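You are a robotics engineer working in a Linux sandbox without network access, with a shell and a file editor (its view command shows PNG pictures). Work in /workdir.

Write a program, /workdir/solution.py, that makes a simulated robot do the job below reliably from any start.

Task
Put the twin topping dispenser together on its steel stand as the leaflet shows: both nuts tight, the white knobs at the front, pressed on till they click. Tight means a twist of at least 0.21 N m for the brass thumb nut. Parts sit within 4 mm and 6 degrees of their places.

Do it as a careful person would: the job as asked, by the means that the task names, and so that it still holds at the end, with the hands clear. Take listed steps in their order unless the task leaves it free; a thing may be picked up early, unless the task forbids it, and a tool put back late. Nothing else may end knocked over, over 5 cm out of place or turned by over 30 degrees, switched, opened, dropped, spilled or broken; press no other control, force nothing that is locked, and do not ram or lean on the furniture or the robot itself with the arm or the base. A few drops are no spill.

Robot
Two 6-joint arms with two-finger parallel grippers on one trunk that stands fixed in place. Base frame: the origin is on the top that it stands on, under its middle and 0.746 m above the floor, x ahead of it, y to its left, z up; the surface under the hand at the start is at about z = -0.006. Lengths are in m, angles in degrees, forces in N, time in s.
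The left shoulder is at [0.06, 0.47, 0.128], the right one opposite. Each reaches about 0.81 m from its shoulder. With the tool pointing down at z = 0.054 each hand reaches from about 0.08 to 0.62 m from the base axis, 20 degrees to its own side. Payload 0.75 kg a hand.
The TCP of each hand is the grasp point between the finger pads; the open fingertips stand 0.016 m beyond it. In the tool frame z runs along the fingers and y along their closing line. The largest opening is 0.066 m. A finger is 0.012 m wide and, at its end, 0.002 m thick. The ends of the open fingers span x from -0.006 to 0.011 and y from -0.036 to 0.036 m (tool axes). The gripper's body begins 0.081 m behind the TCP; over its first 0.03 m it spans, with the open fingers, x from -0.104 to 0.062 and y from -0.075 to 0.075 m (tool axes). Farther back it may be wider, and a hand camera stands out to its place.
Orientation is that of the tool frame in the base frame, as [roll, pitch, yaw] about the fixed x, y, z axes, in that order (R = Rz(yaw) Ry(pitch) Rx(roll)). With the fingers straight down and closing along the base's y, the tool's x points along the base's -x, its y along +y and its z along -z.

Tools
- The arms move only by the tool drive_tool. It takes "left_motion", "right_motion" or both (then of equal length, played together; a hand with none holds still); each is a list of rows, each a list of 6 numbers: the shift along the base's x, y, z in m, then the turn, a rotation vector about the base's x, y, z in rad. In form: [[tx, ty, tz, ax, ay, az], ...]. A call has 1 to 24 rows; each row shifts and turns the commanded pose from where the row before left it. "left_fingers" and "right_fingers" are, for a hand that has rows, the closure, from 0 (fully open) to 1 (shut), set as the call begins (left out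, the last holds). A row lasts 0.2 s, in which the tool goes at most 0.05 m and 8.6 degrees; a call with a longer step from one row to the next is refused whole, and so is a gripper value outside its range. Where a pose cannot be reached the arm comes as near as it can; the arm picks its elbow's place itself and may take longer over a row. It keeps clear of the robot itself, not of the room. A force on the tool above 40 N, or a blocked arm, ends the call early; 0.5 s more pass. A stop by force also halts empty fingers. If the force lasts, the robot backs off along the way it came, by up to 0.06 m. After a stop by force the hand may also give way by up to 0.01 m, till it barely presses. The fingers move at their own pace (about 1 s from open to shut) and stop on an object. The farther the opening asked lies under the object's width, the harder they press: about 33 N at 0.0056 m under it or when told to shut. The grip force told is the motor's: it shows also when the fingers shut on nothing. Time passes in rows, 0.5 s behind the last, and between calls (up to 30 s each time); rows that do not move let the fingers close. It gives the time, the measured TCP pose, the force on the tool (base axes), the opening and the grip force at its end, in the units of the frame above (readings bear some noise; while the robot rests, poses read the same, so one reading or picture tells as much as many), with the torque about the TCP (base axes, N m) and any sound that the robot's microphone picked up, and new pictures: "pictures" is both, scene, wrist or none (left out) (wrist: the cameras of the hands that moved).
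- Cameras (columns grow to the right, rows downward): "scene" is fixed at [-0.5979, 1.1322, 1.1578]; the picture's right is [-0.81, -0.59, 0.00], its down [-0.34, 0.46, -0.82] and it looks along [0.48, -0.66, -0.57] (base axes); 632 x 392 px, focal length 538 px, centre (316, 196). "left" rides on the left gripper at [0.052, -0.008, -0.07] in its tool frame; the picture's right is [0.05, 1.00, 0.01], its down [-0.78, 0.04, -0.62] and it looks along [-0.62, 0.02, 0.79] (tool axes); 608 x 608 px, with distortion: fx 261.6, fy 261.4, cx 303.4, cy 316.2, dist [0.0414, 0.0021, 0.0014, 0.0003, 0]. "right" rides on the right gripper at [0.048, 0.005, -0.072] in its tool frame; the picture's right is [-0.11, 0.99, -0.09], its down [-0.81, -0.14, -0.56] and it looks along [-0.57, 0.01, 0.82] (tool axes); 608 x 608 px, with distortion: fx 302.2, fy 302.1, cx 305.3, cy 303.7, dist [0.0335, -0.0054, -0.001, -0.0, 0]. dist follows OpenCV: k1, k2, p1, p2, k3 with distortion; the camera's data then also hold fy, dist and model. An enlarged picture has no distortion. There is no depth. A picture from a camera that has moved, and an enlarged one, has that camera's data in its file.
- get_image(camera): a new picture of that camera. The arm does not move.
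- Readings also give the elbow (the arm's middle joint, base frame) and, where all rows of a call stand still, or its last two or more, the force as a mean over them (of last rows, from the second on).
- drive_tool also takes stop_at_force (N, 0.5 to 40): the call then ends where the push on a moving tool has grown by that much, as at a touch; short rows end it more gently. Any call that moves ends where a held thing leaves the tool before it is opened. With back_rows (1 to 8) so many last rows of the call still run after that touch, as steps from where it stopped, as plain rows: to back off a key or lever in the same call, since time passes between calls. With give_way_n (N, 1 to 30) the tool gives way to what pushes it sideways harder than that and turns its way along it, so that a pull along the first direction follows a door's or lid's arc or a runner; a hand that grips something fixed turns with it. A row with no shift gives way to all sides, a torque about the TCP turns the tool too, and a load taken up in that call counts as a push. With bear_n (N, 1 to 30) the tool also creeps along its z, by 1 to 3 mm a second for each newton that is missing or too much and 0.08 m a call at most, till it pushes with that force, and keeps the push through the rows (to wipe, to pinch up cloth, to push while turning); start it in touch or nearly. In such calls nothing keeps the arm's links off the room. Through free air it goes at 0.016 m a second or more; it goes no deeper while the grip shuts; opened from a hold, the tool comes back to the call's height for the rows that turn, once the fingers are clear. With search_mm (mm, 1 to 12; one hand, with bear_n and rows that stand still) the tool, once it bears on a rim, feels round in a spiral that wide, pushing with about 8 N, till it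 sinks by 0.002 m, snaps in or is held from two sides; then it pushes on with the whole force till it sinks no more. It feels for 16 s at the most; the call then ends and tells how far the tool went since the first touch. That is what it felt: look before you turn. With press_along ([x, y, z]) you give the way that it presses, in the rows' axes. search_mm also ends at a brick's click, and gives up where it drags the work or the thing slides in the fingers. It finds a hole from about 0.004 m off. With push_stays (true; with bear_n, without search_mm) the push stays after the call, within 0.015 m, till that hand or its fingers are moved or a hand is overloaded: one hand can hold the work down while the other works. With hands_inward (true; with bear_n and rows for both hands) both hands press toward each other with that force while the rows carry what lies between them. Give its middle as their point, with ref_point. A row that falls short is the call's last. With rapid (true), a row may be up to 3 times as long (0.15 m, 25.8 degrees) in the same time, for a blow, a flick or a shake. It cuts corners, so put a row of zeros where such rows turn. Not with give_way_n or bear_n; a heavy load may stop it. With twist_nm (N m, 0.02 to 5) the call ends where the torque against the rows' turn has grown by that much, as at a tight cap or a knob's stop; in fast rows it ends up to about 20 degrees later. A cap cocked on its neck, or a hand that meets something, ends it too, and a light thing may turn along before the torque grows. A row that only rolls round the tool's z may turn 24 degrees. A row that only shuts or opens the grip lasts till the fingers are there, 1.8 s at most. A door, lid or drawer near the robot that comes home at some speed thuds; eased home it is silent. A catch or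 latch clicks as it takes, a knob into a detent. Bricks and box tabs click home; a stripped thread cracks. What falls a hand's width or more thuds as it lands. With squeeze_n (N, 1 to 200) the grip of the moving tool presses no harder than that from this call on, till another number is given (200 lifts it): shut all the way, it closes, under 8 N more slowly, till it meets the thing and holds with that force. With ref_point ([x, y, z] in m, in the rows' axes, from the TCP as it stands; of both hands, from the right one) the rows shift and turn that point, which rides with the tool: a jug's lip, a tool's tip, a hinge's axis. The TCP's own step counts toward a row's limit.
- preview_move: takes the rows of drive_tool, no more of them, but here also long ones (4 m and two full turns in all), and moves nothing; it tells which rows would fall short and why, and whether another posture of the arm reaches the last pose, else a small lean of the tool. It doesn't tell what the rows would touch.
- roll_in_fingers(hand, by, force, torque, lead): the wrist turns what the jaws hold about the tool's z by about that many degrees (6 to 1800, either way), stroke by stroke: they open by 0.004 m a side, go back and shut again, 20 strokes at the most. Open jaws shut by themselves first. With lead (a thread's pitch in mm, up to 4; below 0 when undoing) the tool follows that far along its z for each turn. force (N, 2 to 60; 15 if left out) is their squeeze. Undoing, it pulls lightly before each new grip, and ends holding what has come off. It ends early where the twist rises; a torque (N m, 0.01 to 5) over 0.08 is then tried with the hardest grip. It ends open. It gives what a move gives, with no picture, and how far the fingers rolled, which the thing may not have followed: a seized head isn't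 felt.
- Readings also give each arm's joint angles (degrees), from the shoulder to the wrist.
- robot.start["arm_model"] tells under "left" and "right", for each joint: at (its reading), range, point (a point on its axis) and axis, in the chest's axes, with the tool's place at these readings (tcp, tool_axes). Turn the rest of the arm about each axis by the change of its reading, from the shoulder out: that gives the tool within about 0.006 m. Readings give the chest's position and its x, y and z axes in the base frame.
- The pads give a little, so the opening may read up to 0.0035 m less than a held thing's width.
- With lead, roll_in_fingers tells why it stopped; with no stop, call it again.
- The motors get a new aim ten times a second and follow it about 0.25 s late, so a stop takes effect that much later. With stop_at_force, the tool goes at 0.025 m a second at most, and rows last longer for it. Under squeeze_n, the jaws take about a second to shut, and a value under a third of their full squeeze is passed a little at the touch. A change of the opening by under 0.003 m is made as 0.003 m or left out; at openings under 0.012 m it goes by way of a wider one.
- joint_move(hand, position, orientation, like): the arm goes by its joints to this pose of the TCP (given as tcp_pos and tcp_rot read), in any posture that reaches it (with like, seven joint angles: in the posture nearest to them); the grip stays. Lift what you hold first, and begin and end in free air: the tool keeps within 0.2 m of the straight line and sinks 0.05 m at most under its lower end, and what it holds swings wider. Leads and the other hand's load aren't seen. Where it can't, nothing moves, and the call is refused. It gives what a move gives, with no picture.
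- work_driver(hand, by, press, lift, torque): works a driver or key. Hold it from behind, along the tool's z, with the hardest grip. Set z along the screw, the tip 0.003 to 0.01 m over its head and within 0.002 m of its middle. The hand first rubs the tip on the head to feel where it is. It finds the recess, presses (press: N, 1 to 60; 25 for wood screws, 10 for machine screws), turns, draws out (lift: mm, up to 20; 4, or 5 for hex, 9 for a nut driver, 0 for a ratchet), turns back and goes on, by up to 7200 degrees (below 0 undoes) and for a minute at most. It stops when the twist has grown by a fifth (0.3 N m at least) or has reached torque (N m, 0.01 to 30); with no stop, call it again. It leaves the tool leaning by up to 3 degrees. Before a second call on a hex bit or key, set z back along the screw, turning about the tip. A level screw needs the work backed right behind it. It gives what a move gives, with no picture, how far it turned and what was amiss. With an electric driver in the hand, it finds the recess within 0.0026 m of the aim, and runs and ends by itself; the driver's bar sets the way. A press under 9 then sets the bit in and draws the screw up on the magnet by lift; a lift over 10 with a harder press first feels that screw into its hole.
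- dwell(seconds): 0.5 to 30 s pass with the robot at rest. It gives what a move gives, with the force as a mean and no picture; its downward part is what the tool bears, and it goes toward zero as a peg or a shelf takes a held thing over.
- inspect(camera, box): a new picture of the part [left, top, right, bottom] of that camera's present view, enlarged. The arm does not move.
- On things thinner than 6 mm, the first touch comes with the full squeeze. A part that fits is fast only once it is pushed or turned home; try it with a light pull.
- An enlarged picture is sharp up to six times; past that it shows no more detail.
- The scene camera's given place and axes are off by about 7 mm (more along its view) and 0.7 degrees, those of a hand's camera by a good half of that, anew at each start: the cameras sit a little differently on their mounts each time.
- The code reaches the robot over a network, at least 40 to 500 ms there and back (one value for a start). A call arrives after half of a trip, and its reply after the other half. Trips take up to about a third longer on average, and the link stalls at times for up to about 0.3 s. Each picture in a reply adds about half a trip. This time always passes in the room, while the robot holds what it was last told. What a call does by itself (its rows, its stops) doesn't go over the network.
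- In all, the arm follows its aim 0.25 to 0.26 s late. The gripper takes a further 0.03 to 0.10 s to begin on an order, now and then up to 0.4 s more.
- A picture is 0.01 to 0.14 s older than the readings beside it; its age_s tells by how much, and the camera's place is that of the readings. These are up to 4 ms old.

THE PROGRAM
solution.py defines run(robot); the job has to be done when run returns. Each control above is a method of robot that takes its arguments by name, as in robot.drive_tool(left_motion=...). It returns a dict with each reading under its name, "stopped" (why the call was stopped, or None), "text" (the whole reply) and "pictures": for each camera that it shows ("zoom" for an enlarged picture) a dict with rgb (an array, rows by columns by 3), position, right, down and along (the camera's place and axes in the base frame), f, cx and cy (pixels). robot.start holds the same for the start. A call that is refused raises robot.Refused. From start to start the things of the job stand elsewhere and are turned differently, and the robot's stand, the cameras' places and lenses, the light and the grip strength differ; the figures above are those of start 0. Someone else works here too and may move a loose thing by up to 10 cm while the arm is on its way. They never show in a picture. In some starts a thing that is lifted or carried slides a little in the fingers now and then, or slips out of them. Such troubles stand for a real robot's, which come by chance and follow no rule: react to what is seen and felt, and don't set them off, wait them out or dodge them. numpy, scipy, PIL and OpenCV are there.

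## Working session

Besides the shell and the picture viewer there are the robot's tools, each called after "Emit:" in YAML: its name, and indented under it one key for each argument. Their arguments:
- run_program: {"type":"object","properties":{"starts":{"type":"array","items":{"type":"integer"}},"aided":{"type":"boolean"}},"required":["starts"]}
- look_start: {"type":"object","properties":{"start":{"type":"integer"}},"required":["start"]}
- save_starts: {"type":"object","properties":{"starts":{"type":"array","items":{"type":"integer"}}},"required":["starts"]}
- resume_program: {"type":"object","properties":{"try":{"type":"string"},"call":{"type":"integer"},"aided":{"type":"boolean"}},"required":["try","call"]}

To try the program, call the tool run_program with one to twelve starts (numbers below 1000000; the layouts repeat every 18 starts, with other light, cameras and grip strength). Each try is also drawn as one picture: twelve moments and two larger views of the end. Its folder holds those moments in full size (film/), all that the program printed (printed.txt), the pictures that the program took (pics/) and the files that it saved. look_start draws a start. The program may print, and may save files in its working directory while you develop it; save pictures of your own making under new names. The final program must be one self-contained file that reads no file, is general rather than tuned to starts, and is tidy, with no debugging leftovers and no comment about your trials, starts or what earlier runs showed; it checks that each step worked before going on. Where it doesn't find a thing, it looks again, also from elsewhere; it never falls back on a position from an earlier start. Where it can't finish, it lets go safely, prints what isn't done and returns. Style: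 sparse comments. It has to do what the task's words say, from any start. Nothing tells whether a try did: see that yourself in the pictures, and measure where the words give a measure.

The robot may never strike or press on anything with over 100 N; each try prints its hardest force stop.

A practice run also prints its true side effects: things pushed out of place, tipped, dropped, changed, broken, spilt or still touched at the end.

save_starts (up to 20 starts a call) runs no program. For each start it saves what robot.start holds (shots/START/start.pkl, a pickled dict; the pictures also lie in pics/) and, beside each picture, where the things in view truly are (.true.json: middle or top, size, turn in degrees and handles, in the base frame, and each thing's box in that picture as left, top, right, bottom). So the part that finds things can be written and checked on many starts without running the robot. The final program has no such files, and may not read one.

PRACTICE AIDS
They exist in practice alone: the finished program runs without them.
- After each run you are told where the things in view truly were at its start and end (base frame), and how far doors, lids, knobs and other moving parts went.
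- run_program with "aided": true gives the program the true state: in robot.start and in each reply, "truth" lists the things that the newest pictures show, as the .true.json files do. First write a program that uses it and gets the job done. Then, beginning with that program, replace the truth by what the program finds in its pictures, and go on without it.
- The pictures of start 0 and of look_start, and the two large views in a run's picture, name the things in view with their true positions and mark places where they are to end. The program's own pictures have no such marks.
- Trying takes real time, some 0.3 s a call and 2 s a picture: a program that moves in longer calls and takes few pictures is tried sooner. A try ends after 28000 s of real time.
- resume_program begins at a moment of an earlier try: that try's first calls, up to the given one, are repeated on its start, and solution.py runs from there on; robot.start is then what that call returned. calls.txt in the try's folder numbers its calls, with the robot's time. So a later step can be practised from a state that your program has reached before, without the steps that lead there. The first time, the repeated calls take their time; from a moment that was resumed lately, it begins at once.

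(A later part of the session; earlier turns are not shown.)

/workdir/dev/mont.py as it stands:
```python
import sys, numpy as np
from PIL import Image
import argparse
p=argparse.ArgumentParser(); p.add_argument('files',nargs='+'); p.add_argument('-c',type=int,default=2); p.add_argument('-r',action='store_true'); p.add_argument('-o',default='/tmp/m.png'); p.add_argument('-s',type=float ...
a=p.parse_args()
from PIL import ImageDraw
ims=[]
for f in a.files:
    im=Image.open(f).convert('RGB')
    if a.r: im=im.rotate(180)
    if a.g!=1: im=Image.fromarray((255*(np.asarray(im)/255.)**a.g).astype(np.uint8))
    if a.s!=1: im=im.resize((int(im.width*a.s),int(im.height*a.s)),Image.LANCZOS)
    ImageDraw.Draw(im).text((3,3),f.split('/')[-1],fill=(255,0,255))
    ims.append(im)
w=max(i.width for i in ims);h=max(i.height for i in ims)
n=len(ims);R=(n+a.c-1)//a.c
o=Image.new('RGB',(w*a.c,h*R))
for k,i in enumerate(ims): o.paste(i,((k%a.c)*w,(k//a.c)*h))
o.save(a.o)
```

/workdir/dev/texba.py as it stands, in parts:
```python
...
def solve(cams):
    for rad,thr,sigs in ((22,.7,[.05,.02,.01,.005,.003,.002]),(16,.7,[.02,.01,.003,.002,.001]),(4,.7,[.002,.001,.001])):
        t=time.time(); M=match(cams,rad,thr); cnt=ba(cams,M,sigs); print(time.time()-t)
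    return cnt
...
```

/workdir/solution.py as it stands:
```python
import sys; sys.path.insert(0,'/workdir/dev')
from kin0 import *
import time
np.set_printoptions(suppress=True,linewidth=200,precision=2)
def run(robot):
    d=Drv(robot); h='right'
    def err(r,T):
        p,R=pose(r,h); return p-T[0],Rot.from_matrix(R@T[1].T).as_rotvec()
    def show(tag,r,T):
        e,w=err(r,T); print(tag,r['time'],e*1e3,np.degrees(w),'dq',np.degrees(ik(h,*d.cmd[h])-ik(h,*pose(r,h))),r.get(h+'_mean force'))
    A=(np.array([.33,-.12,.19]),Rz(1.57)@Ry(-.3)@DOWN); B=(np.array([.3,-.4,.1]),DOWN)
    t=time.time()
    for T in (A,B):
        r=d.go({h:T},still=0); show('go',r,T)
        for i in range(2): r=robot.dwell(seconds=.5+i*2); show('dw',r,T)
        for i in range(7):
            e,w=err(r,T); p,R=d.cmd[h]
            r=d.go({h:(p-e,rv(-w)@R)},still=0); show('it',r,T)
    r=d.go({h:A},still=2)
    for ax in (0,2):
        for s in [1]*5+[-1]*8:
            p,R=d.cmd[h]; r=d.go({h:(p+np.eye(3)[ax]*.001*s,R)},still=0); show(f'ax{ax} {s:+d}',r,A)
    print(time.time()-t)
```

```bash
cd /workdir; cat runs/005_start0/printed.txt
```

```text
go 3.0 [-2.3 -4.5 -4.9] [-0.58  1.06 -0.33] dq [ 0.35  0.13 -1.01 -0.37 -0.27  0.  ] None
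dw 4.2 [-2.  -3.3 -4.8] [-0.38  1.05 -0.03] dq [ 0.36 -0.02 -0.83 -0.58 -0.23  0.36] [-4.73, -4.79, -1.6]
dw 7.4 [-2.  -3.3 -4.8] [-0.38  1.05 -0.03] dq [ 0.36 -0.02 -0.83 -0.58 -0.23  0.36] [-4.55, -4.87, -1.39]
it 8.3 [ 0.1 -0.1  0.1] [0.01 0.19 0.  ] dq [ 0.45 -0.08 -0.72 -0.75 -0.42  0.44] None
it 9.2 [0.4 1.  0.4] [ 0.11 -0.19  0.09] dq [ 0.37 -0.14 -0.58 -0.7  -0.28  0.47] None
it 10.1 [0.5 1.1 0.4] [ 0.11 -0.19  0.09] dq [ 0.29 -0.23 -0.41 -0.65 -0.16  0.5 ] None
it 11.0 [ 0.4  0.9 -0.6] [ 0.01 -0.1   0.02] dq [ 0.22 -0.38 -0.33 -0.58 -0.    0.47] None
it 11.9 [ 0.2  0.9 -0.6] [0.11 0.   0.15] dq [ 0.21 -0.51 -0.29 -0.7   0.14  0.65] None
it 12.8 [-0.1  0.2 -1.4] [ 0.01 -0.    0.05] dq [ 0.18 -0.56 -0.5  -0.73  0.39  0.73] None
it 13.7 [-0.7 -1.  -1.8] [-0.49  0.29 -0.27] dq [ 0.12 -0.67 -0.6  -0.51  0.13  0.3 ] None
go 16.7 [-1.7  1.1 -1.1] [0.3 0.4 0.2] dq [-0.03 -0.05 -0.19 -0.45 -0.06  0.37] None
dw 17.9 [-1.8  1.1 -1.2] [0.3 0.4 0.2] dq [-0.04 -0.05 -0.22 -0.45 -0.04  0.36] [5.45, 1.88, 0.31]
dw 21.1 [-1.8  1.1 -1.2] [0.3 0.4 0.2] dq [-0.04 -0.05 -0.22 -0.45 -0.04  0.36] [5.8, 1.87, 0.48]
it 22.0 [-1.2 -0.5 -1.2] [-0.2  0.3 -0.1] dq [-0.09 -0.14 -0.38 -0.33 -0.12  0.15] None
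it 22.9 [-0.8 -1.4 -1.3] [-0.2  0.2  0. ] dq [ 0.06 -0.21 -0.59 -0.17 -0.09  0.23] None
it 23.7 [ 0.1 -1.2 -0.3] [-0.1  0.1  0. ] dq [ 0.27 -0.27 -0.6  -0.1  -0.15  0.42] None
it 24.6 [ 0.1 -0.5  0.1] [-0.1  0.  -0. ] dq [ 0.31 -0.27 -0.58  0.   -0.2   0.41] None
it 25.5 [ 0.2 -0.5  0.2] [-0.1  0.  -0. ] dq [ 0.36 -0.27 -0.52  0.11 -0.27  0.41] None
it 26.4 [-0.1  0.4  0.1] [-0.1  0.  -0. ] dq [ 0.19 -0.29 -0.49  0.22 -0.32  0.2 ] None
it 27.3 [0.8 1.1 1.5] [ 0.2 -0.5  0. ] dq [ 0.04  0.01 -0.45  0.16 -0.13  0.07] None
ax0 +1 31.7 [-1.2 -2.9 -3.8] [-0.29  0.67 -0.15] dq [ 0.18  0.2  -0.94 -0.32  0.06  0.09] None
ax0 +1 32.6 [-0.3 -2.5 -3.8] [-0.29  0.67 -0.05] dq [ 0.14  0.14 -0.87 -0.33  0.03  0.14] None
ax0 +1 33.5 [ 0.7 -3.3 -3.8] [-0.29  0.67 -0.15] dq [ 0.21  0.27 -1.04 -0.32  0.08  0.12] None
ax0 +1 34.4 [ 1.8 -2.5 -3.8] [-0.29  0.67 -0.05] dq [ 0.15  0.13 -0.85 -0.33  0.02  0.15] None
ax0 +1 35.2 [ 3.4 -2.8 -3.9] [-0.29  0.67 -0.15] dq [ 0.23  0.11 -0.84 -0.32  0.04  0.14] None
ax0 -1 36.2 [ 3.4 -2.8 -3.9] [-0.29  0.67 -0.15] dq [ 0.34 -0.02 -0.66 -0.34 -0.03  0.23] None
ax0 -1 37.1 [ 3.4 -2.9 -3.9] [-0.29  0.67 -0.15] dq [ 0.45 -0.14 -0.51 -0.36 -0.09  0.34] None
ax0 -1 38.0 [ 2.8 -2.7 -3.9] [-0.29  0.67 -0.05] dq [ 0.48 -0.23 -0.38 -0.39 -0.15  0.47] None
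ax0 -1 38.8 [ 2.8 -2.7 -3.9] [-0.29  0.67 -0.05] dq [ 0.59 -0.36 -0.21 -0.41 -0.22  0.57] None
ax0 -1 39.7 [ 1.6 -2.4 -4.4] [-0.39  0.77 -0.02] dq [ 0.54 -0.48 -0.13 -0.4  -0.31  0.53] None
ax0 -1 40.6 [ 0.2 -2.  -5.1] [-0.48  0.96 -0.06] dq [ 0.49 -0.62 -0.06 -0.45 -0.42  0.42] None
ax0 -1 41.5 [-0.1 -2.2 -6.2] [-0.58  1.05 -0.03] dq [ 0.59 -0.8  -0.02 -0.48 -0.45  0.55] None
ax0 -1 42.4 [-1.9 -1.9 -7.7] [-0.68  1.15 -0.01] dq [ 0.49 -0.87 -0.2  -0.48 -0.32  0.49] None
ax2 +1 43.3 [-2.  -1.9 -7.8] [-0.68  1.15 -0.01] dq [ 0.47 -0.88 -0.4  -0.49 -0.12  0.53] None
ax2 +1 44.2 [-2.  -1.9 -7.8] [-0.68  1.15 -0.01] dq [ 0.47 -0.9  -0.56 -0.5   0.06  0.57] None
ax2 +1 45.1 [-2.6 -2.2 -8. ] [-0.78  1.34 -0.05] dq [ 0.47 -0.93 -0.73 -0.57  0.07  0.53] None
ax2 +1 46.0 [-3.  -2.6 -8.1] [-0.98  1.44 -0.02] dq [ 0.44 -0.98 -0.84 -0.5   0.02  0.51] None
ax2 +1 46.9 [-3.1 -2.8 -8.3] [-1.08  1.54  0.  ] dq [ 0.45 -1.06 -0.96 -0.51  0.06  0.56] None
ax2 -1 47.8 [-3.1 -2.8 -8.2] [-1.08  1.54  0.  ] dq [ 0.45 -1.03 -0.78 -0.5  -0.14  0.51] None
ax2 -1 48.7 [-3.1 -2.8 -8.2] [-1.08  1.54  0.  ] dq [ 0.45 -1.01 -0.61 -0.49 -0.32  0.47] None
ax2 -1 49.6 [-3.1 -2.8 -8.2] [-1.08  1.54 -0.1 ] dq [ 0.45 -0.98 -0.47 -0.45 -0.47  0.32] None
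ax2 -1 50.5 [-2.8 -2.5 -8.2] [-0.98  1.54 -0.09] dq [ 0.48 -0.99 -0.28 -0.52 -0.58  0.34] None
ax2 -1 51.3 [-2.2 -2.  -7.7] [-0.68  1.25 -0.18] dq [ 0.48 -0.83 -0.25 -0.51 -0.34  0.31] None
ax2 -1 52.2 [-2.  -1.7 -8.3] [-0.68  1.25 -0.18] dq [ 0.47 -0.89 -0.09 -0.5  -0.43  0.28] None
ax2 -1 53.1 [-2.1 -1.9 -9.2] [-0.68  1.25 -0.18] dq [ 0.48 -0.85 -0.13 -0.51 -0.44  0.29] None
ax2 -1 54.0 [ -2.2  -2.2 -10.5] [-0.78  1.25 -0.28] dq [ 0.46 -0.84 -0.18 -0.41 -0.44  0.15] None
26.908012628555298
```

```bash
cd /workdir; mkdir -p src; cat > src/10_geom.py <<'E'
"""Assembles the twin topping dispenser: dish, bridge, nuts, chutes, wheels, hoppers, knobs, lids."""
import itertools

import cv2
import numpy as np
from scipy.spatial import ConvexHull
from scipy.spatial.transform import Rotation

MM = 1e-3
DEG = np.pi / 180


class Failed(Exception):
    """A step did not work."""


# ---------------------------------------------------------------- poses

def shift(x=0.0, y=0.0, z=0.0):
    T = np.eye(4)
    T[:3, 3] = x, y, z
    return T


def turn(x=0.0, y=0.0, z=0.0):
    T = np.eye(4)
    T[:3, :3] = cv2.Rodrigues(np.array([x, y, z], float))[0]
    return T


def inv(T):
    out = np.eye(4)
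    out[:3, :3] = T[:3, :3].T
    out[:3, 3] = -T[:3, 3] @ T[:3, :3]
    return out


def apply(T, points):
    return np.asarray(points) @ T[:3, :3].T + T[:3, 3]


def between(A, B):
    """Shift and rotation vector that lead from pose A to pose B."""
    return np.r_[B[:3, 3] - A[:3, 3], Rotation.from_matrix(B[:3, :3] @ A[:3, :3].T).as_rotvec()]


def stepped(T, step):
    out = turn(*step[3:6]) @ T
    out[:3, 3] = T[:3, 3] + step[:3]
    return out


def apart(A, B):
    step = between(A, B)
    return norm(step[:3]), norm(step[3:])


def heading(T):
    return np.arctan2(T[1, 0], T[0, 0])


def norm(v):
    return np.sqrt(np.sum(np.square(v), axis=-1))


def unit(v):
    return v / np.maximum(norm(v), 1e-12)[..., None]


DOWN = turn(y=np.pi)


# ---------------------------------------------------------------- arm model

UPPER_ARM = np.array([0.0595, 0.0, 0.3])
FOREARM = 0.3
WRIST_TO_TCP = 0.1997
JOINT_LOW = np.array([-168, -98, 20, -168, 12, -168]) * DEG
JOINT_HIGH = np.array([168, 67, 170, 168, 122, 168]) * DEG
# spread of the joint offsets, of the camera's shift on its bracket and of its turn
ERROR_SPREAD = np.r_[np.array([0.7, 0.7, 0.7, 2, 2, 4]) * DEG, [4 * MM] * 3, [0.3 * DEG] * 3]


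def read_pose(reply, side):
    T = shift(*reply[side + "_tcp_pos"])
    T[:3, :3] = Rotation.from_euler("xyz", reply[side + "_tcp_rot"], degrees=True).as_matrix()
    return T


def camera_pose(picture):
    T = shift(*picture["position"])
    u, _, v = np.linalg.svd(np.array([picture["right"], picture["down"], picture["along"]]).T)
    T[:3, :3] = u @ v
    return T


class Chain:
    """Kinematics of one arm, with the errors of its joint readings and of its camera's place."""

    def __init__(self, side, start):
        self.side = side
        model = start["arm_model"][side]
        self.shoulder = np.add(model["point"][1], start["chest position"])
        self.out = np.sign(self.shoulder[1])
        mirrored = np.sign(model["axis"][0][2])
        self.signs = np.array([mirrored, 1, 1, mirrored, 1, mirrored])
        self.bracket = inv(read_pose(start, side)) @ camera_pose(start["pictures"][side])
        self.errors = np.zeros(12)

    @property
    def offsets(self):
        return self.errors[:6]

    @property
    def mount(self):
        return stepped(self.bracket, self.errors[6:])

    def frames(self, q):
        upper = shift(*self.shoulder) @ turn(z=q[0]) @ turn(y=q[1])
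        fore = upper @ shift(*UPPER_ARM) @ turn(y=q[2])
        wrist = fore @ shift(z=FOREARM) @ turn(z=q[3])
        return upper, fore, wrist, wrist @ turn(y=q[4]) @ turn(z=q[5]) @ shift(z=WRIST_TO_TCP)

    def forward(self, q):
        return self.frames(q)[3]

    def jacobian(self, q, point):
        upper, fore, wrist, tool = (T[:3] for T in self.frames(q))
        axes = np.array([[0, 0, 1], upper[:, 1], fore[:, 1], fore[:, 2], wrist[:, 1], tool[:, 2]])
        pivots = np.array([upper[:, 3]] * 2 + [fore[:, 3]] + [wrist[:, 3]] * 3)
        return np.r_[np.cross(axes, point - pivots).T, axes.T]

    def inverse(self, T):
        """Joint angles for a tool pose; the arm is stretched toward a pose that is too far."""
        w = T[:3, 3] - T[:3, 2] * WRIST_TO_TCP - self.shoulder
        length, kink = norm(UPPER_ARM), np.arctan2(UPPER_ARM[0], UPPER_ARM[2])
        bend = np.arccos(np.clip((w @ w - length ** 2 - FOREARM ** 2) / (2 * length * FOREARM), -1, 1))
        q0 = np.arctan2(w[1], w[0])
        q1 = (np.arctan2(np.hypot(w[0], w[1]), w[2]) - kink
              - np.arctan2(FOREARM * np.sin(bend), length + FOREARM * np.cos(bend)))
        M = (turn(z=q0) @ turn(y=q1 + bend + kink))[:3, :3].T @ T[:3, :3]
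        return np.array([q0, q1, bend + kink, np.arctan2(M[1, 2], M[0, 2]),
                         np.arccos(np.clip(M[2, 2], -1, 1)), np.arctan2(M[2, 1], -M[2, 0])])

    def leeway(self, T):
        """How far the nearest joint is from the end of its range; below zero the pose is out of reach."""
        q = self.inverse(T)
        return min((q - JOINT_LOW).min(), (JOINT_HIGH - q).min())
E
cat > /tmp/z.py <<'E'
import pickle,numpy as np,cv2
o=pickle.load(open('/workdir/runs/004_start0/log.pkl','rb'))
for h,t,p,r in o:
    if t is None: full=p; continue
    u,v=np.meshgrid(np.arange(608.),np.arange(608.)); x=(u+.5-p['cx'])/p['f']; y=(v+.5-p['cy'])/p['f']; k=full['dist']; r2=x*x+y*y; g=1+k[0]*r2+k[1]*r2*r2
    U=full['cx']-.5+full['f']*(x*g+2*k[2]*x*y+k[3]*(r2+2*x*x)); V=full['cy']-.5+full['fy']*(y*g+k[2]*(r2+2*y*y)+2*k[3]*x*y)
    a=cv2.remap(full['rgb'].astype(np.float32).mean(2),U.astype(np.float32),V.astype(np.float32),cv2.INTER_CUBIC,borderMode=cv2.BORDER_REPLICATE)
    s=p['f']/full['f']; b=cv2.GaussianBlur(p['rgb'].astype(np.float32).mean(2),(0,0),s*.6)
    W=np.eye(2,3,dtype=np.float32); c,W=cv2.findTransformECC(b[30:-30,30:-30].copy(),a[30:-30,30:-30].copy(),W,cv2.MOTION_TRANSLATION)
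    print(h,round(s,2),round(c,3),(W[:,2]/s).round(2),np.round((p['position']-full['position'])*1e3,1))
E
python3 /tmp/z.py | head -24
```

```text
left 3.77 0.994 [-0.05  0.01] [0. 0. 0.]
left 4.21 0.994 [-0.04  0.11] [0. 0. 0.]
right 7.53 0.973 [0.06 0.19] [0. 0. 0.]
left 3.31 0.994 [0.07 0.21] [0. 0. 0.]
right 6.86 0.975 [ 0.07 -0.04] [0. 0. 0.]
left 4.96 0.975 [0.18 0.1 ] [0. 0. 0.]
left 10.18 0.987 [0.1  0.19] [0. 0. 0.]
left 4.31 0.966 [0.17 0.06] [0. 0. 0.]
left 5.08 0.994 [-0.08  0.16] [0. 0. 0.]
left 4.32 0.992 [0.09 0.14] [0. 0. 0.]
left 9.07 0.982 [0.13 0.1 ] [0. 0. 0.]
left 3.89 0.997 [0.06 0.04] [0. 0. 0.]
left 7.35 0.988 [0.13 0.08] [0. 0. 0.]
right 4.92 0.996 [0.15 0.21] [0. 0. 0.]
right 4.13 0.994 [-0.01  0.01] [0. 0. 0.]
right 7.75 0.991 [0.21 0.24] [0. 0. 0.]
right 1.68 0.998 [0.07 0.12] [0. 0. 0.]
right 1.58 0.998 [0.05 0.11] [0. 0. 0.]
right 1.11 0.999 [ 0.07 -0.  ] [0. 0. 0.]
right 1.29 0.999 [0.04 0.08] [0. 0. 0.]
left 3.84 0.994 [0.13 0.09] [0. 0. 0.]
left 5.18 0.986 [0.05 0.07] [0. 0. 0.]
right 3.52 0.994 [-0.04  0.06] [ 0.  -0.1  0. ]
right 3.21 0.992 [0.09 0.05] [ 0.  -0.1  0. ]
```

```bash
cd /workdir; cat > build.py <<'E'
import glob,sys,os
os.chdir('/workdir')
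src='\n\n'.join(open(f).read() for f in sorted(glob.glob('src/*.py')))
open('dev/core.py','w').write(src)
if len(sys.argv)>1:
    open('solution.py','w').write(src if sys.argv[1]=='final' else src+'\n\n'+'\n\n'.join(open(f).read() for f in sys.argv[1:]))
E
cat > dev/x_fric.py <<'E'
import pickle
def hand_pose(x,y,z,yaw,pitch=0,roll=0):
    return shift(x,y,z)@turn(z=yaw*DEG)@turn(y=-pitch*DEG)@turn(x=roll*DEG)@DOWN
def run(robot):
    C={h:Chain(h,robot.start) for h in ('left','right')}; cmd={h:read_pose(robot.start,h) for h in C}; log=[]; pics=[]
    def go(tg,still=0,**kw):
        q0={h:C[h].inverse(cmd[h]) for h in tg}; n=max(1,int(np.ceil(max(np.abs((tg[h]-q0[h])*[1.6,1.6,1.3,1,1,1]).sum() for h in tg)/(8*DEG))))
        rows={h:[] for h in tg}
        for h in tg:
            for u in list(np.arange(1,n+1)/n)+[1]*still:
                T=C[h].forward(q0[h]+(tg[h]-q0[h])*u); rows[h].append(between(cmd[h],T).tolist()); cmd[h]=T
        for i in range(0,n+still,24):
            r=robot.drive_tool(**{h+'_motion':v[i:i+24] for h,v in rows.items()},**kw)
            if r['stopped']: print(r['stopped'])
        log.append((dict(cmd),r)); return r
    rng=np.random.default_rng(0)
    for P in [(.33,.16,.19,90,15),(.3,.35,.2,0,0),(.36,.16,.29,60,35),(.2,.3,.18,150,0)]:
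        q={h:C[h].inverse(hand_pose(P[0],P[1]*C[h].out,P[2],-P[3]*C[h].out,P[4])) for h in C}
        go(q,1); d={h:np.zeros(6) for h in C}; sg={h:np.ones(6) for h in C}
        for i in range(40):
            for h in C:
                sg[h]=np.where(np.abs(d[h])>1.2*DEG,-np.sign(d[h]),sg[h]); d[h]=d[h]+sg[h]*rng.exponential(.3,6)*DEG
            go({h:q[h]+d[h] for h in C},2*(i%2))
    def shot(h,box=None):
        p=robot.inspect(camera=h,box=box)['pictures']['zoom'] if box else robot.get_image(camera=h)['pictures'][h]
        pics.append((h,p,log[-1][1]))
    if robot.start['left_tcp_pos'][1]>.4:
        for yaw in (0,-90,-180,70):
            go({'left':C['left'].inverse(hand_pose(.33,.2,.18,yaw)),'right':C['right'].inverse(hand_pose(.33,-.1,.28,90,70))},1); shot('right'); shot('right',[150,0,460,310])
        go({'left':C['left'].inverse(hand_pose(.33,.2,.18,-90)),'right':C['right'].inverse(hand_pose(.33,-.1,.28,90,70))},1)
        for f in (.5,1):
            go({'left':C['left'].inverse(cmd['left'])},6,left_fingers=f); shot('right',[150,0,460,310])
        go({h:C[h].inverse(hand_pose(.33,.4*C[h].out,.2,-90*C[h].out,-20)) for h in C},1)
        for f in (0,.25,.5,.75,1):
            r=go({h:C[h].inverse(cmd[h]) for h in C},6,left_fingers=f,right_fingers=f); shot('left'); shot('right'); print(f,r['left_gripper_width'],r['right_gripper_width'])
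    pickle.dump((robot.start,log,pics),open('log.pkl','wb'))
E
python3 build.py dev/x_fric.py
```

```text
(no output)
```

Emit:
run_program:
  starts: [0,1]

```text
start 0: the program ran to its end; ended at 257 s after 202 calls; force stops 0; side effects: none; picture: runs/006_start0/film.png
truly, at the start (base frame, m): spill dish middle [0.198, -0.482, 0.005], turned -87.0 degrees; dispenser bridge middle [0.199, -0.047, 0.009], turned 95.0 degrees; topping chute middle [0.219, 0.401, 0.023], turned -151.0 degrees; paddle wheel middle [0.246, 0.307, 0.016], turned -50.0 degrees; topping hopper middle [0.464, 0.275, 0.061], turned -59.0 degrees; hopper lid middle [0.421, 0.395, 0.009], turned 61.0 degrees; topping chute middle [0.201, -0.253, 0.023], turned 165.0 degrees; paddle wheel middle [0.437, -0.245, 0.016], turned -74.0 degrees; topping hopper middle [0.549, 0.019, 0.061], turned -171.0 degrees; hopper lid middle [0.424, -0.492, 0.009], turned -27.0 degrees; brass thumb nut middle [0.196, 0.168, 0.002], turned -92.0 degrees; paddle knob middle [0.133, 0.293, 0.018], turned -130.0 degrees; brass thumb nut middle [0.342, -0.26, 0.002], turned -88.0 degrees; paddle knob middle [0.091, 0.229, 0.017], turned 55.0 degrees; knob rest middle [0.114, 0.259, -0.001], turned -119.0 degrees
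truly, at the end (base frame, m): spill dish middle [0.198, -0.482, 0.005], turned -87.0 degrees; dispenser bridge middle [0.199, -0.047, 0.009], turned 95.0 degrees; topping chute middle [0.219, 0.401, 0.023], turned -151.0 degrees; paddle wheel middle [0.246, 0.307, 0.016], turned -50.0 degrees; topping hopper middle [0.464, 0.275, 0.061], turned -59.0 degrees; hopper lid middle [0.421, 0.395, 0.009], turned 61.0 degrees; topping chute middle [0.201, -0.253, 0.023], turned 165.0 degrees; paddle wheel middle [0.437, -0.245, 0.016], turned -74.0 degrees; topping hopper middle [0.549, 0.019, 0.061], turned -171.0 degrees; hopper lid middle [0.424, -0.492, 0.009], turned -27.0 degrees; brass thumb nut middle [0.196, 0.168, 0.002], turned -92.0 degrees; paddle knob middle [0.133, 0.293, 0.018], turned -130.0 degrees; brass thumb nut middle [0.342, -0.26, 0.002], turned -88.0 degrees; paddle knob middle [0.091, 0.229, 0.017], turned 55.0 degrees; knob rest middle [0.114, 0.259, -0.001], turned -119.0 degrees; leaflet middle [0.663, -0.335, 0.134], turned -84.0 degrees
0 0.0659 0.0659
0.25 0.0499 0.0499
0.5 0.033 0.033
0.75 0.017 0.017
1 0.0 0.0

start 1: the program ran to its end; ended at 180 s after 166 calls; force stops 0; side effects: none; picture: runs/006_start1/film.png
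truly, at the start (base frame, m): spill dish middle [0.148, -0.291, 0.0], turned -80.0 degrees; dispenser bridge middle [0.261, 0.046, 0.006], turned 99.0 degrees; topping chute middle [0.033, 0.266, 0.017], turned -104.0 degrees; paddle wheel middle [0.356, 0.422, 0.01], turned -71.0 degrees; topping hopper middle [0.559, 0.331, 0.053], turned -73.0 degrees; hopper lid middle [0.544, 0.131, 0.004], turned 153.0 degrees; topping chute middle [0.491, -0.177, 0.017], turned 124.0 degrees; paddle wheel middle [0.327, -0.232, 0.01], turned -55.0 degrees; topping hopper middle [0.522, -0.327, 0.053], turned 134.0 degrees; hopper lid middle [0.502, -0.041, 0.004], turned 15.0 degrees; brass thumb nut middle [0.293, 0.282, -0.002], turned -86.0 degrees; paddle knob middle [0.238, 0.445, 0.012], turned -88.0 degrees; brass thumb nut middle [0.144, 0.001, -0.002], turned -12.0 degrees; paddle knob middle [0.244, 0.372, 0.012], turned 92.0 degrees; dispenser stand middle [0.374, 0.061, 0.053], turned -85.0 degrees; bridge rest middle [0.249, 0.049, -0.004], turned -85.0 degrees
truly, at the end (base frame, m): spill dish middle [0.148, -0.291, 0.0], turned -80.0 degrees; dispenser bridge middle [0.261, 0.046, 0.006], turned 99.0 degrees; topping chute middle [0.033, 0.266, 0.017], turned -104.0 degrees; paddle wheel middle [0.356, 0.422, 0.01], turned -71.0 degrees; topping hopper middle [0.559, 0.331, 0.053], turned -73.0 degrees; hopper lid middle [0.544, 0.131, 0.004], turned 153.0 degrees; topping chute middle [0.491, -0.177, 0.017], turned 124.0 degrees; paddle wheel middle [0.327, -0.232, 0.01], turned -55.0 degrees; topping hopper middle [0.522, -0.327, 0.053], turned 134.0 degrees; hopper lid middle [0.502, -0.041, 0.004], turned 15.0 degrees; brass thumb nut middle [0.293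, 0.282, -0.002], turned -86.0 degrees; paddle knob middle [0.238, 0.445, 0.012], turned -88.0 degrees; brass thumb nut middle [0.144, 0.001, -0.002], turned -12.0 degrees; paddle knob middle [0.244, 0.372, 0.012], turned 92.0 degrees; knob rest middle [0.241, 0.408, -0.005], turned -85.0 degrees; bridge rest middle [0.249, 0.049, -0.004], turned -85.0 degrees
```

```bash
cd /workdir; ls runs; P=runs/006_start0/pics; ls $P | grep png | tr '\n' ' '
```

```text
002_start0
003_start0
004_start0
005_start0
006_start0
006_start1
000_left.png 000_right.png 000_scene.png 200_right.png 201_zoom.png 203_right.png 204_zoom.png 206_right.png 207_zoom.png 211_right.png 212_zoom.png 215_zoom.png 218_zoom.png 222_left.png 223_right.png 226_left.png 227_right.png 229_left.png 230_right.png 232_left.png 233_right.png 235_left.png 236_right.png 
```

```bash
cd /workdir; P=runs/006_start0/pics; python3 dev/mont.py -r -g .55 -c 3 $P/200_right.png $P/203_right.png $P/211_right.png $P/201_zoom.png $P/204_zoom.png $P/218_zoom.png
cat > dev/plot.py <<'E'
import numpy as np,cv2
def scatter(series,w=420,h=220,title='',ylim=None):
    im=np.full((h,w,3),255,np.uint8); X=np.concatenate([s[0] for s in series]);Y=np.concatenate([s[1] for s in series])
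    x0,x1=X.min(),X.max(); y0,y1=ylim or (Y.min(),Y.max())
    fy=lambda y:int(h-8-(y-y0)/(y1-y0+1e-9)*(h-24))
    st=10**np.floor(np.log10((y1-y0)/2+1e-9)); st*=1 if (y1-y0)/st<8 else 2 if (y1-y0)/st<14 else 5
    for y in np.arange(np.ceil(y0/st)*st,y1,st): cv2.line(im,(30,fy(y)),(w,fy(y)),(220,220,220)); cv2.putText(im,'%.3g'%round(y,6),(0,fy(y)+4),0,.35,(0,0,0))
    for x,y,c in series:
        for a,b in zip(x,y): cv2.circle(im,(int(32+(a-x0)/(x1-x0+1e-9)*(w-36)),fy(b)),2,c,-1)
    cv2.putText(im,title,(40,12),0,.45,(0,0,0)); return im
def grid(ims,c,f='/tmp/m.png'):
    ims=list(ims)
    while len(ims)%c: ims.append(np.zeros_like(ims[0]))
    cv2.imwrite(f,np.vstack([np.hstack(ims[j:j+c]) for j in range(0,len(ims),c)]))
E
cat > /tmp/f.py <<'E'
import sys; sys.path.insert(0,'/workdir/dev')
from core import *; from plot import *; import pickle
ims=[]
L=[pickle.load(open(f'/workdir/runs/006_start{s}/log.pkl','rb')) for s in (0,1)]
for j in range(6):
  for st,log,_ in L:
    for h in ('left','right'):
        c=Chain(h,st); qc=np.array([c.inverse(l[0][h]) for l in log[:164]])/DEG; q=np.array([c.inverse(read_pose(l[1],h)) for l in log[:164]])/DEG
        mv=np.diff(q[:,j]); dq=(qc-q)[1:,j]; i=np.arange(len(mv))
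        ims.append(scatter([(i[m],dq[m],col) for m,col in ((abs(mv)<.12,(170,170,170)),(mv>.12,(0,0,255)),(mv<-.12,(255,0,0)))],w=400,h=170,title=f'{h} j{j}',ylim=(-1.3,1.1)))
grid(ims,4,'/tmp/m2.png')
E
python3 /tmp/f.py
```

```text
(no output)
```

View /tmp/m.png

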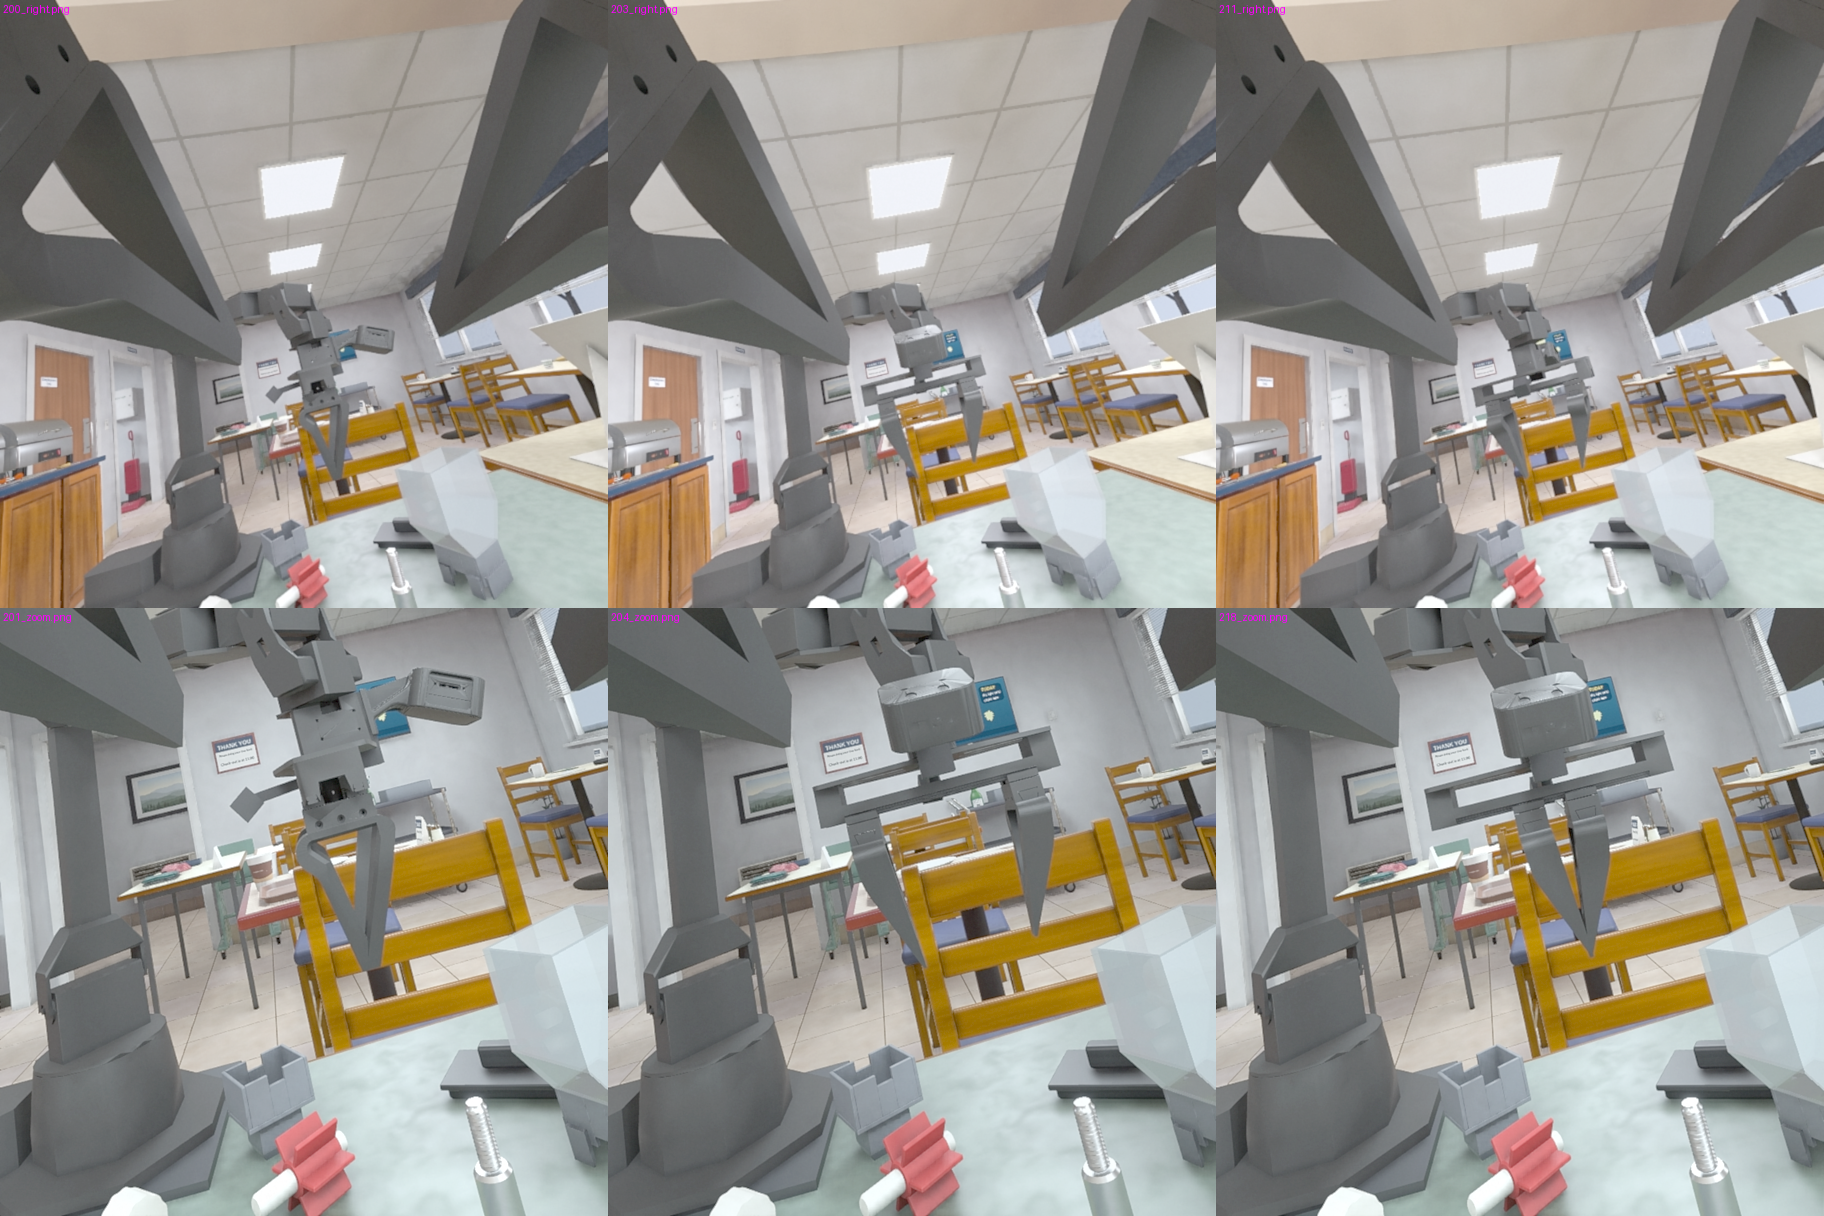

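View /tmp/m2.png

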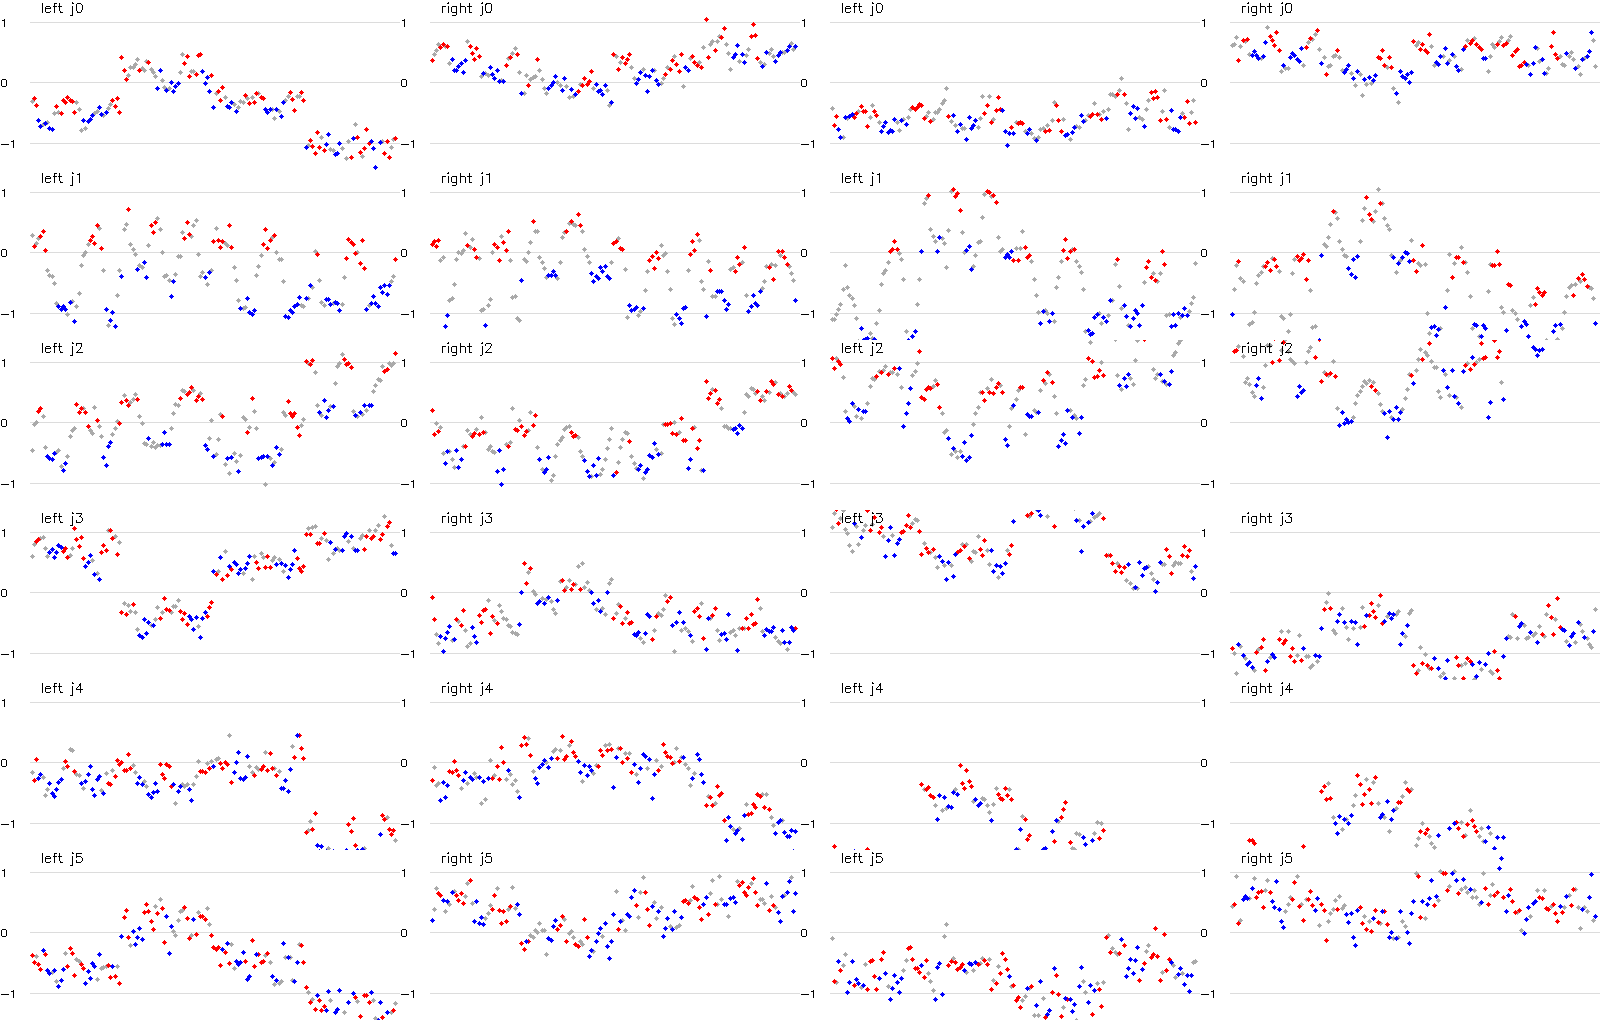

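```bash
cd /workdir; cat > /tmp/f.py <<'E'
import sys; sys.path.insert(0,'/workdir/dev')
from core import *; from plot import *; import pickle
np.set_printoptions(suppress=True,linewidth=200,precision=3)
L=[pickle.load(open(f'/workdir/runs/006_start{s}/log.pkl','rb')) for s in (0,1)]
ims=[]
for st,log,_ in L:
  for h in ('left','right'):
    c=Chain(h,st); log=log[:164]
    qr=np.array([l[1][h+'_joint angles'] for l in log])[:,[0,1,3,4,5,6]]*c.signs*DEG
    Q=[]
    for q,l in zip(qr,log):
        T=read_pose(l[1],h); J=c.jacobian(q,T[:3,3]); W=np.r_[[1e4]*3,[573]*3]
        Q.append(q+np.linalg.lstsq(np.r_[J*W[:,None],np.eye(6)*573],np.r_[between(c.forward(q),T)*W,np.zeros(6)],rcond=None)[0])
    Q=np.array(Q); st_=np.linspace(.05,.2,600)
    for j in range(3):
        sc=np.array([np.mean([abs(np.exp(2j*np.pi*Q[k*41:k*41+41,j]/DEG/s).mean()) for k in range(4)]) for s in st_]); print(h,j,st_[sc.argmax()].round(4),sc.max().round(2),end=' | ')
    print()
    E=np.array([between(read_pose(l[1],h),l[0][h]) for l in log]); Js=np.array([c.jacobian(q,c.forward(q)[:3,3]) for q in Q])
    tau=np.array([J.T@np.r_[l[1].get(h+'_mean force',l[1][h+'_force']),l[1][h+'_ft_torque']] for J,l in zip(Js,log)])
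    dq=np.linalg.solve(Js,E[...,None])[...,0]/DEG
    if st is L[0][0]:
        for j in range(6): ims.append(scatter([(tau[k*41:k*41+41,j],dq[k*41:k*41+41,j],col) for k,col in enumerate([(0,0,255),(0,160,0),(255,0,0),(0,0,0)])],w=300,title=f'{h} {j} tau {tau[:,j].min():.2f} {tau[:,j].max():.2f}'))
        for j in range(6): ims.append(scatter([(np.arange(164),E[:,j]*(1e3 if j<3 else 57.3),(0,0,0))],w=300,title=f'{h} cart {j}'))
grid(ims,6,'/tmp/m2.png')
E
python3 /tmp/f.py
```

```text
left 0 0.1279 0.23 | left 1 0.0728 0.27 | left 2 0.1294 0.34 | 
right 0 0.1562 0.22 | right 1 0.1822 0.32 | right 2 0.1492 0.27 | 
left 0 0.1955 0.3 | left 1 0.1299 0.24 | left 2 0.1579 0.3 | 
right 0 0.0643 0.24 | right 1 0.1306 0.24 | right 2 0.191 0.28 | 
```

View /tmp/m2.png

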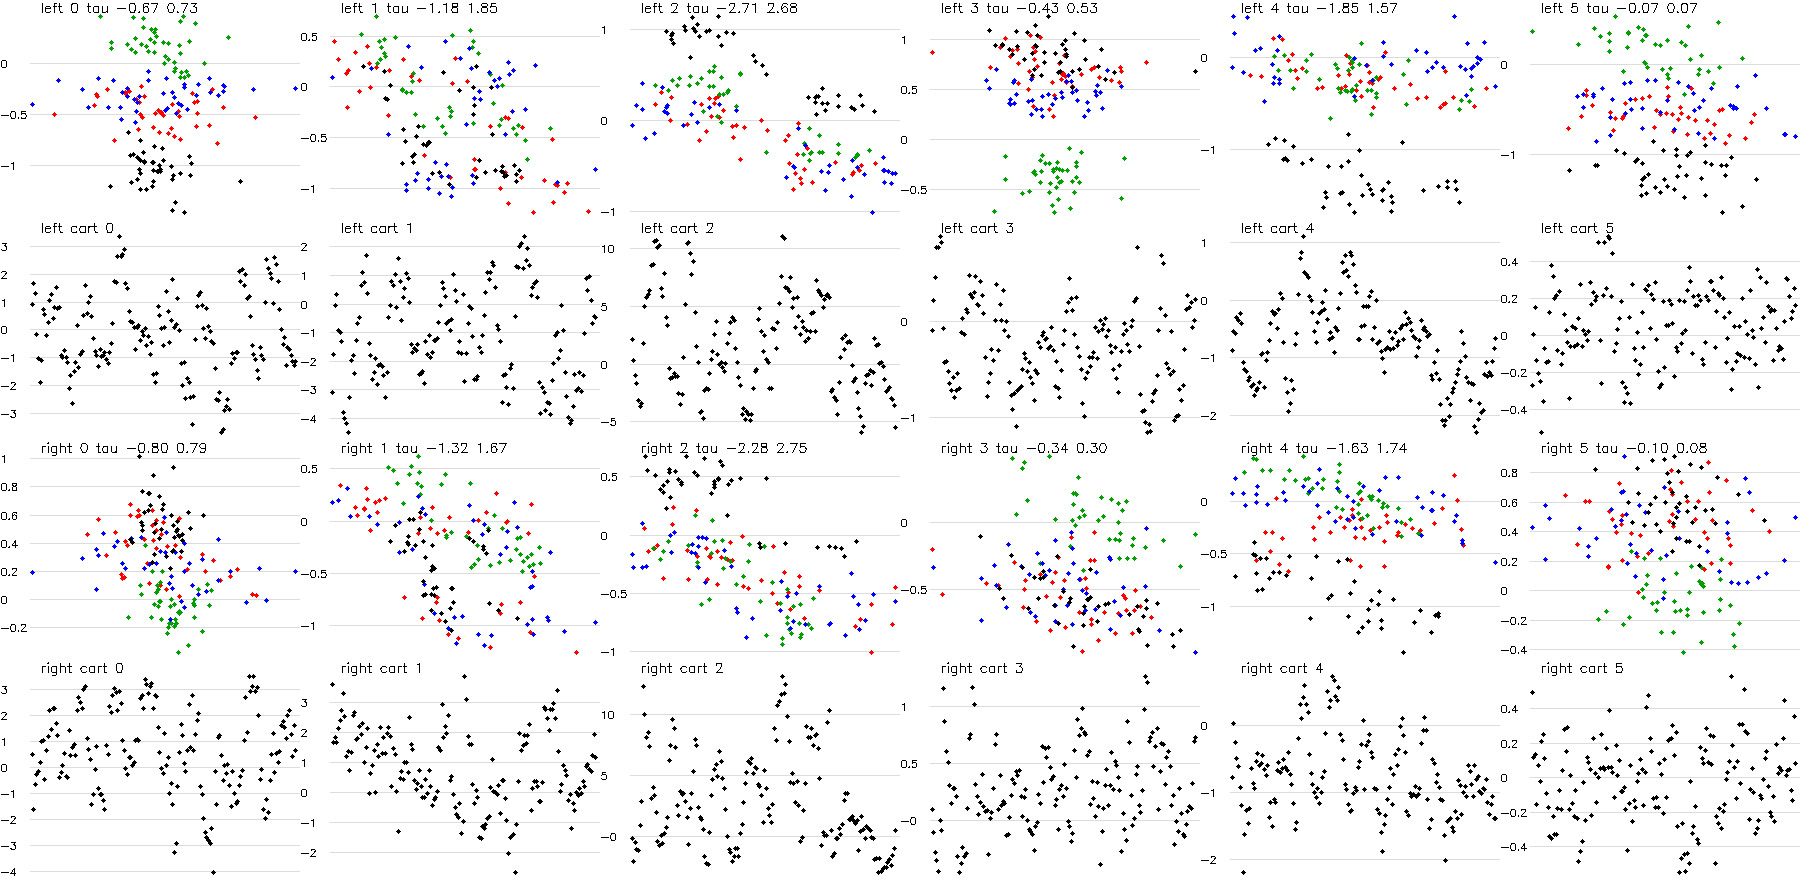

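```bash
cd /workdir; cat > dev/x_fric.py <<'E'
import pickle
np.set_printoptions(suppress=True,linewidth=200,precision=2)
def hand_pose(x,y,z,yaw,pitch=0,roll=0):
    return shift(x,y,z)@turn(z=yaw*DEG)@turn(y=-pitch*DEG)@turn(x=roll*DEG)@DOWN
def run(robot):
    C={h:Chain(h,robot.start) for h in ('left','right')}; cmd={h:read_pose(robot.start,h) for h in C}; log=[]; pics=[]
    def play(Q):
        rows={h:[] for h in Q}
        for h in Q:
            for q in Q[h]:
                T=C[h].forward(q); rows[h].append(between(cmd[h],T).tolist()); cmd[h]=T
        for i in range(0,len(rows[h]),24):
            r=robot.drive_tool(**{h+'_motion':v[i:i+24] for h,v in rows.items()})
        return r
    rng=np.random.default_rng(0)
    P={'left':(.33,.16,.19,90,15),'right':(.36,.1,.29,60,35)}
    q={h:C[h].inverse(hand_pose(p[0],p[1]*C[h].out,p[2],-p[3]*C[h].out,p[4])) for h,p in P.items()}
    play({h:np.linspace(C[h].inverse(cmd[h]),q[h],24) for h in C})
    v=np.array([.7,1.7,1.4,.6,.6,.6])*DEG
    for prof in ([1,1,0,0],[1,1,.5,0,0],[1.5,1.5,1,.5,0,0],[1,1,.6,.3,.1,0,0],[1,1,.75,.5,.25,0,0],[1,-.8,.6,-.45,.3,-.2,.1,0,0]):
        E={h:[] for h in C}; D={h:[] for h in C}
        for i in range(11):
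            t={h:q[h]+rng.normal(0,.1,6)*DEG for h in C}
            r=play({h:[t[h]-v*u for u in prof] for h in C})
            for h in C: E[h].append(between(cmd[h],read_pose(r,h))/([MM]*3+[DEG]*3)); D[h].append((t[h]-C[h].inverse(read_pose(r,h)))/DEG)
        for h in C: print(prof,h,np.std(E[h][1:],0),np.std(D[h][1:],0),np.mean(D[h][1:],0))
        log.append((E,D))
    pickle.dump(log,open('log.pkl','wb'))
E
python3 build.py dev/x_fric.py
```

```text
(no output)
```

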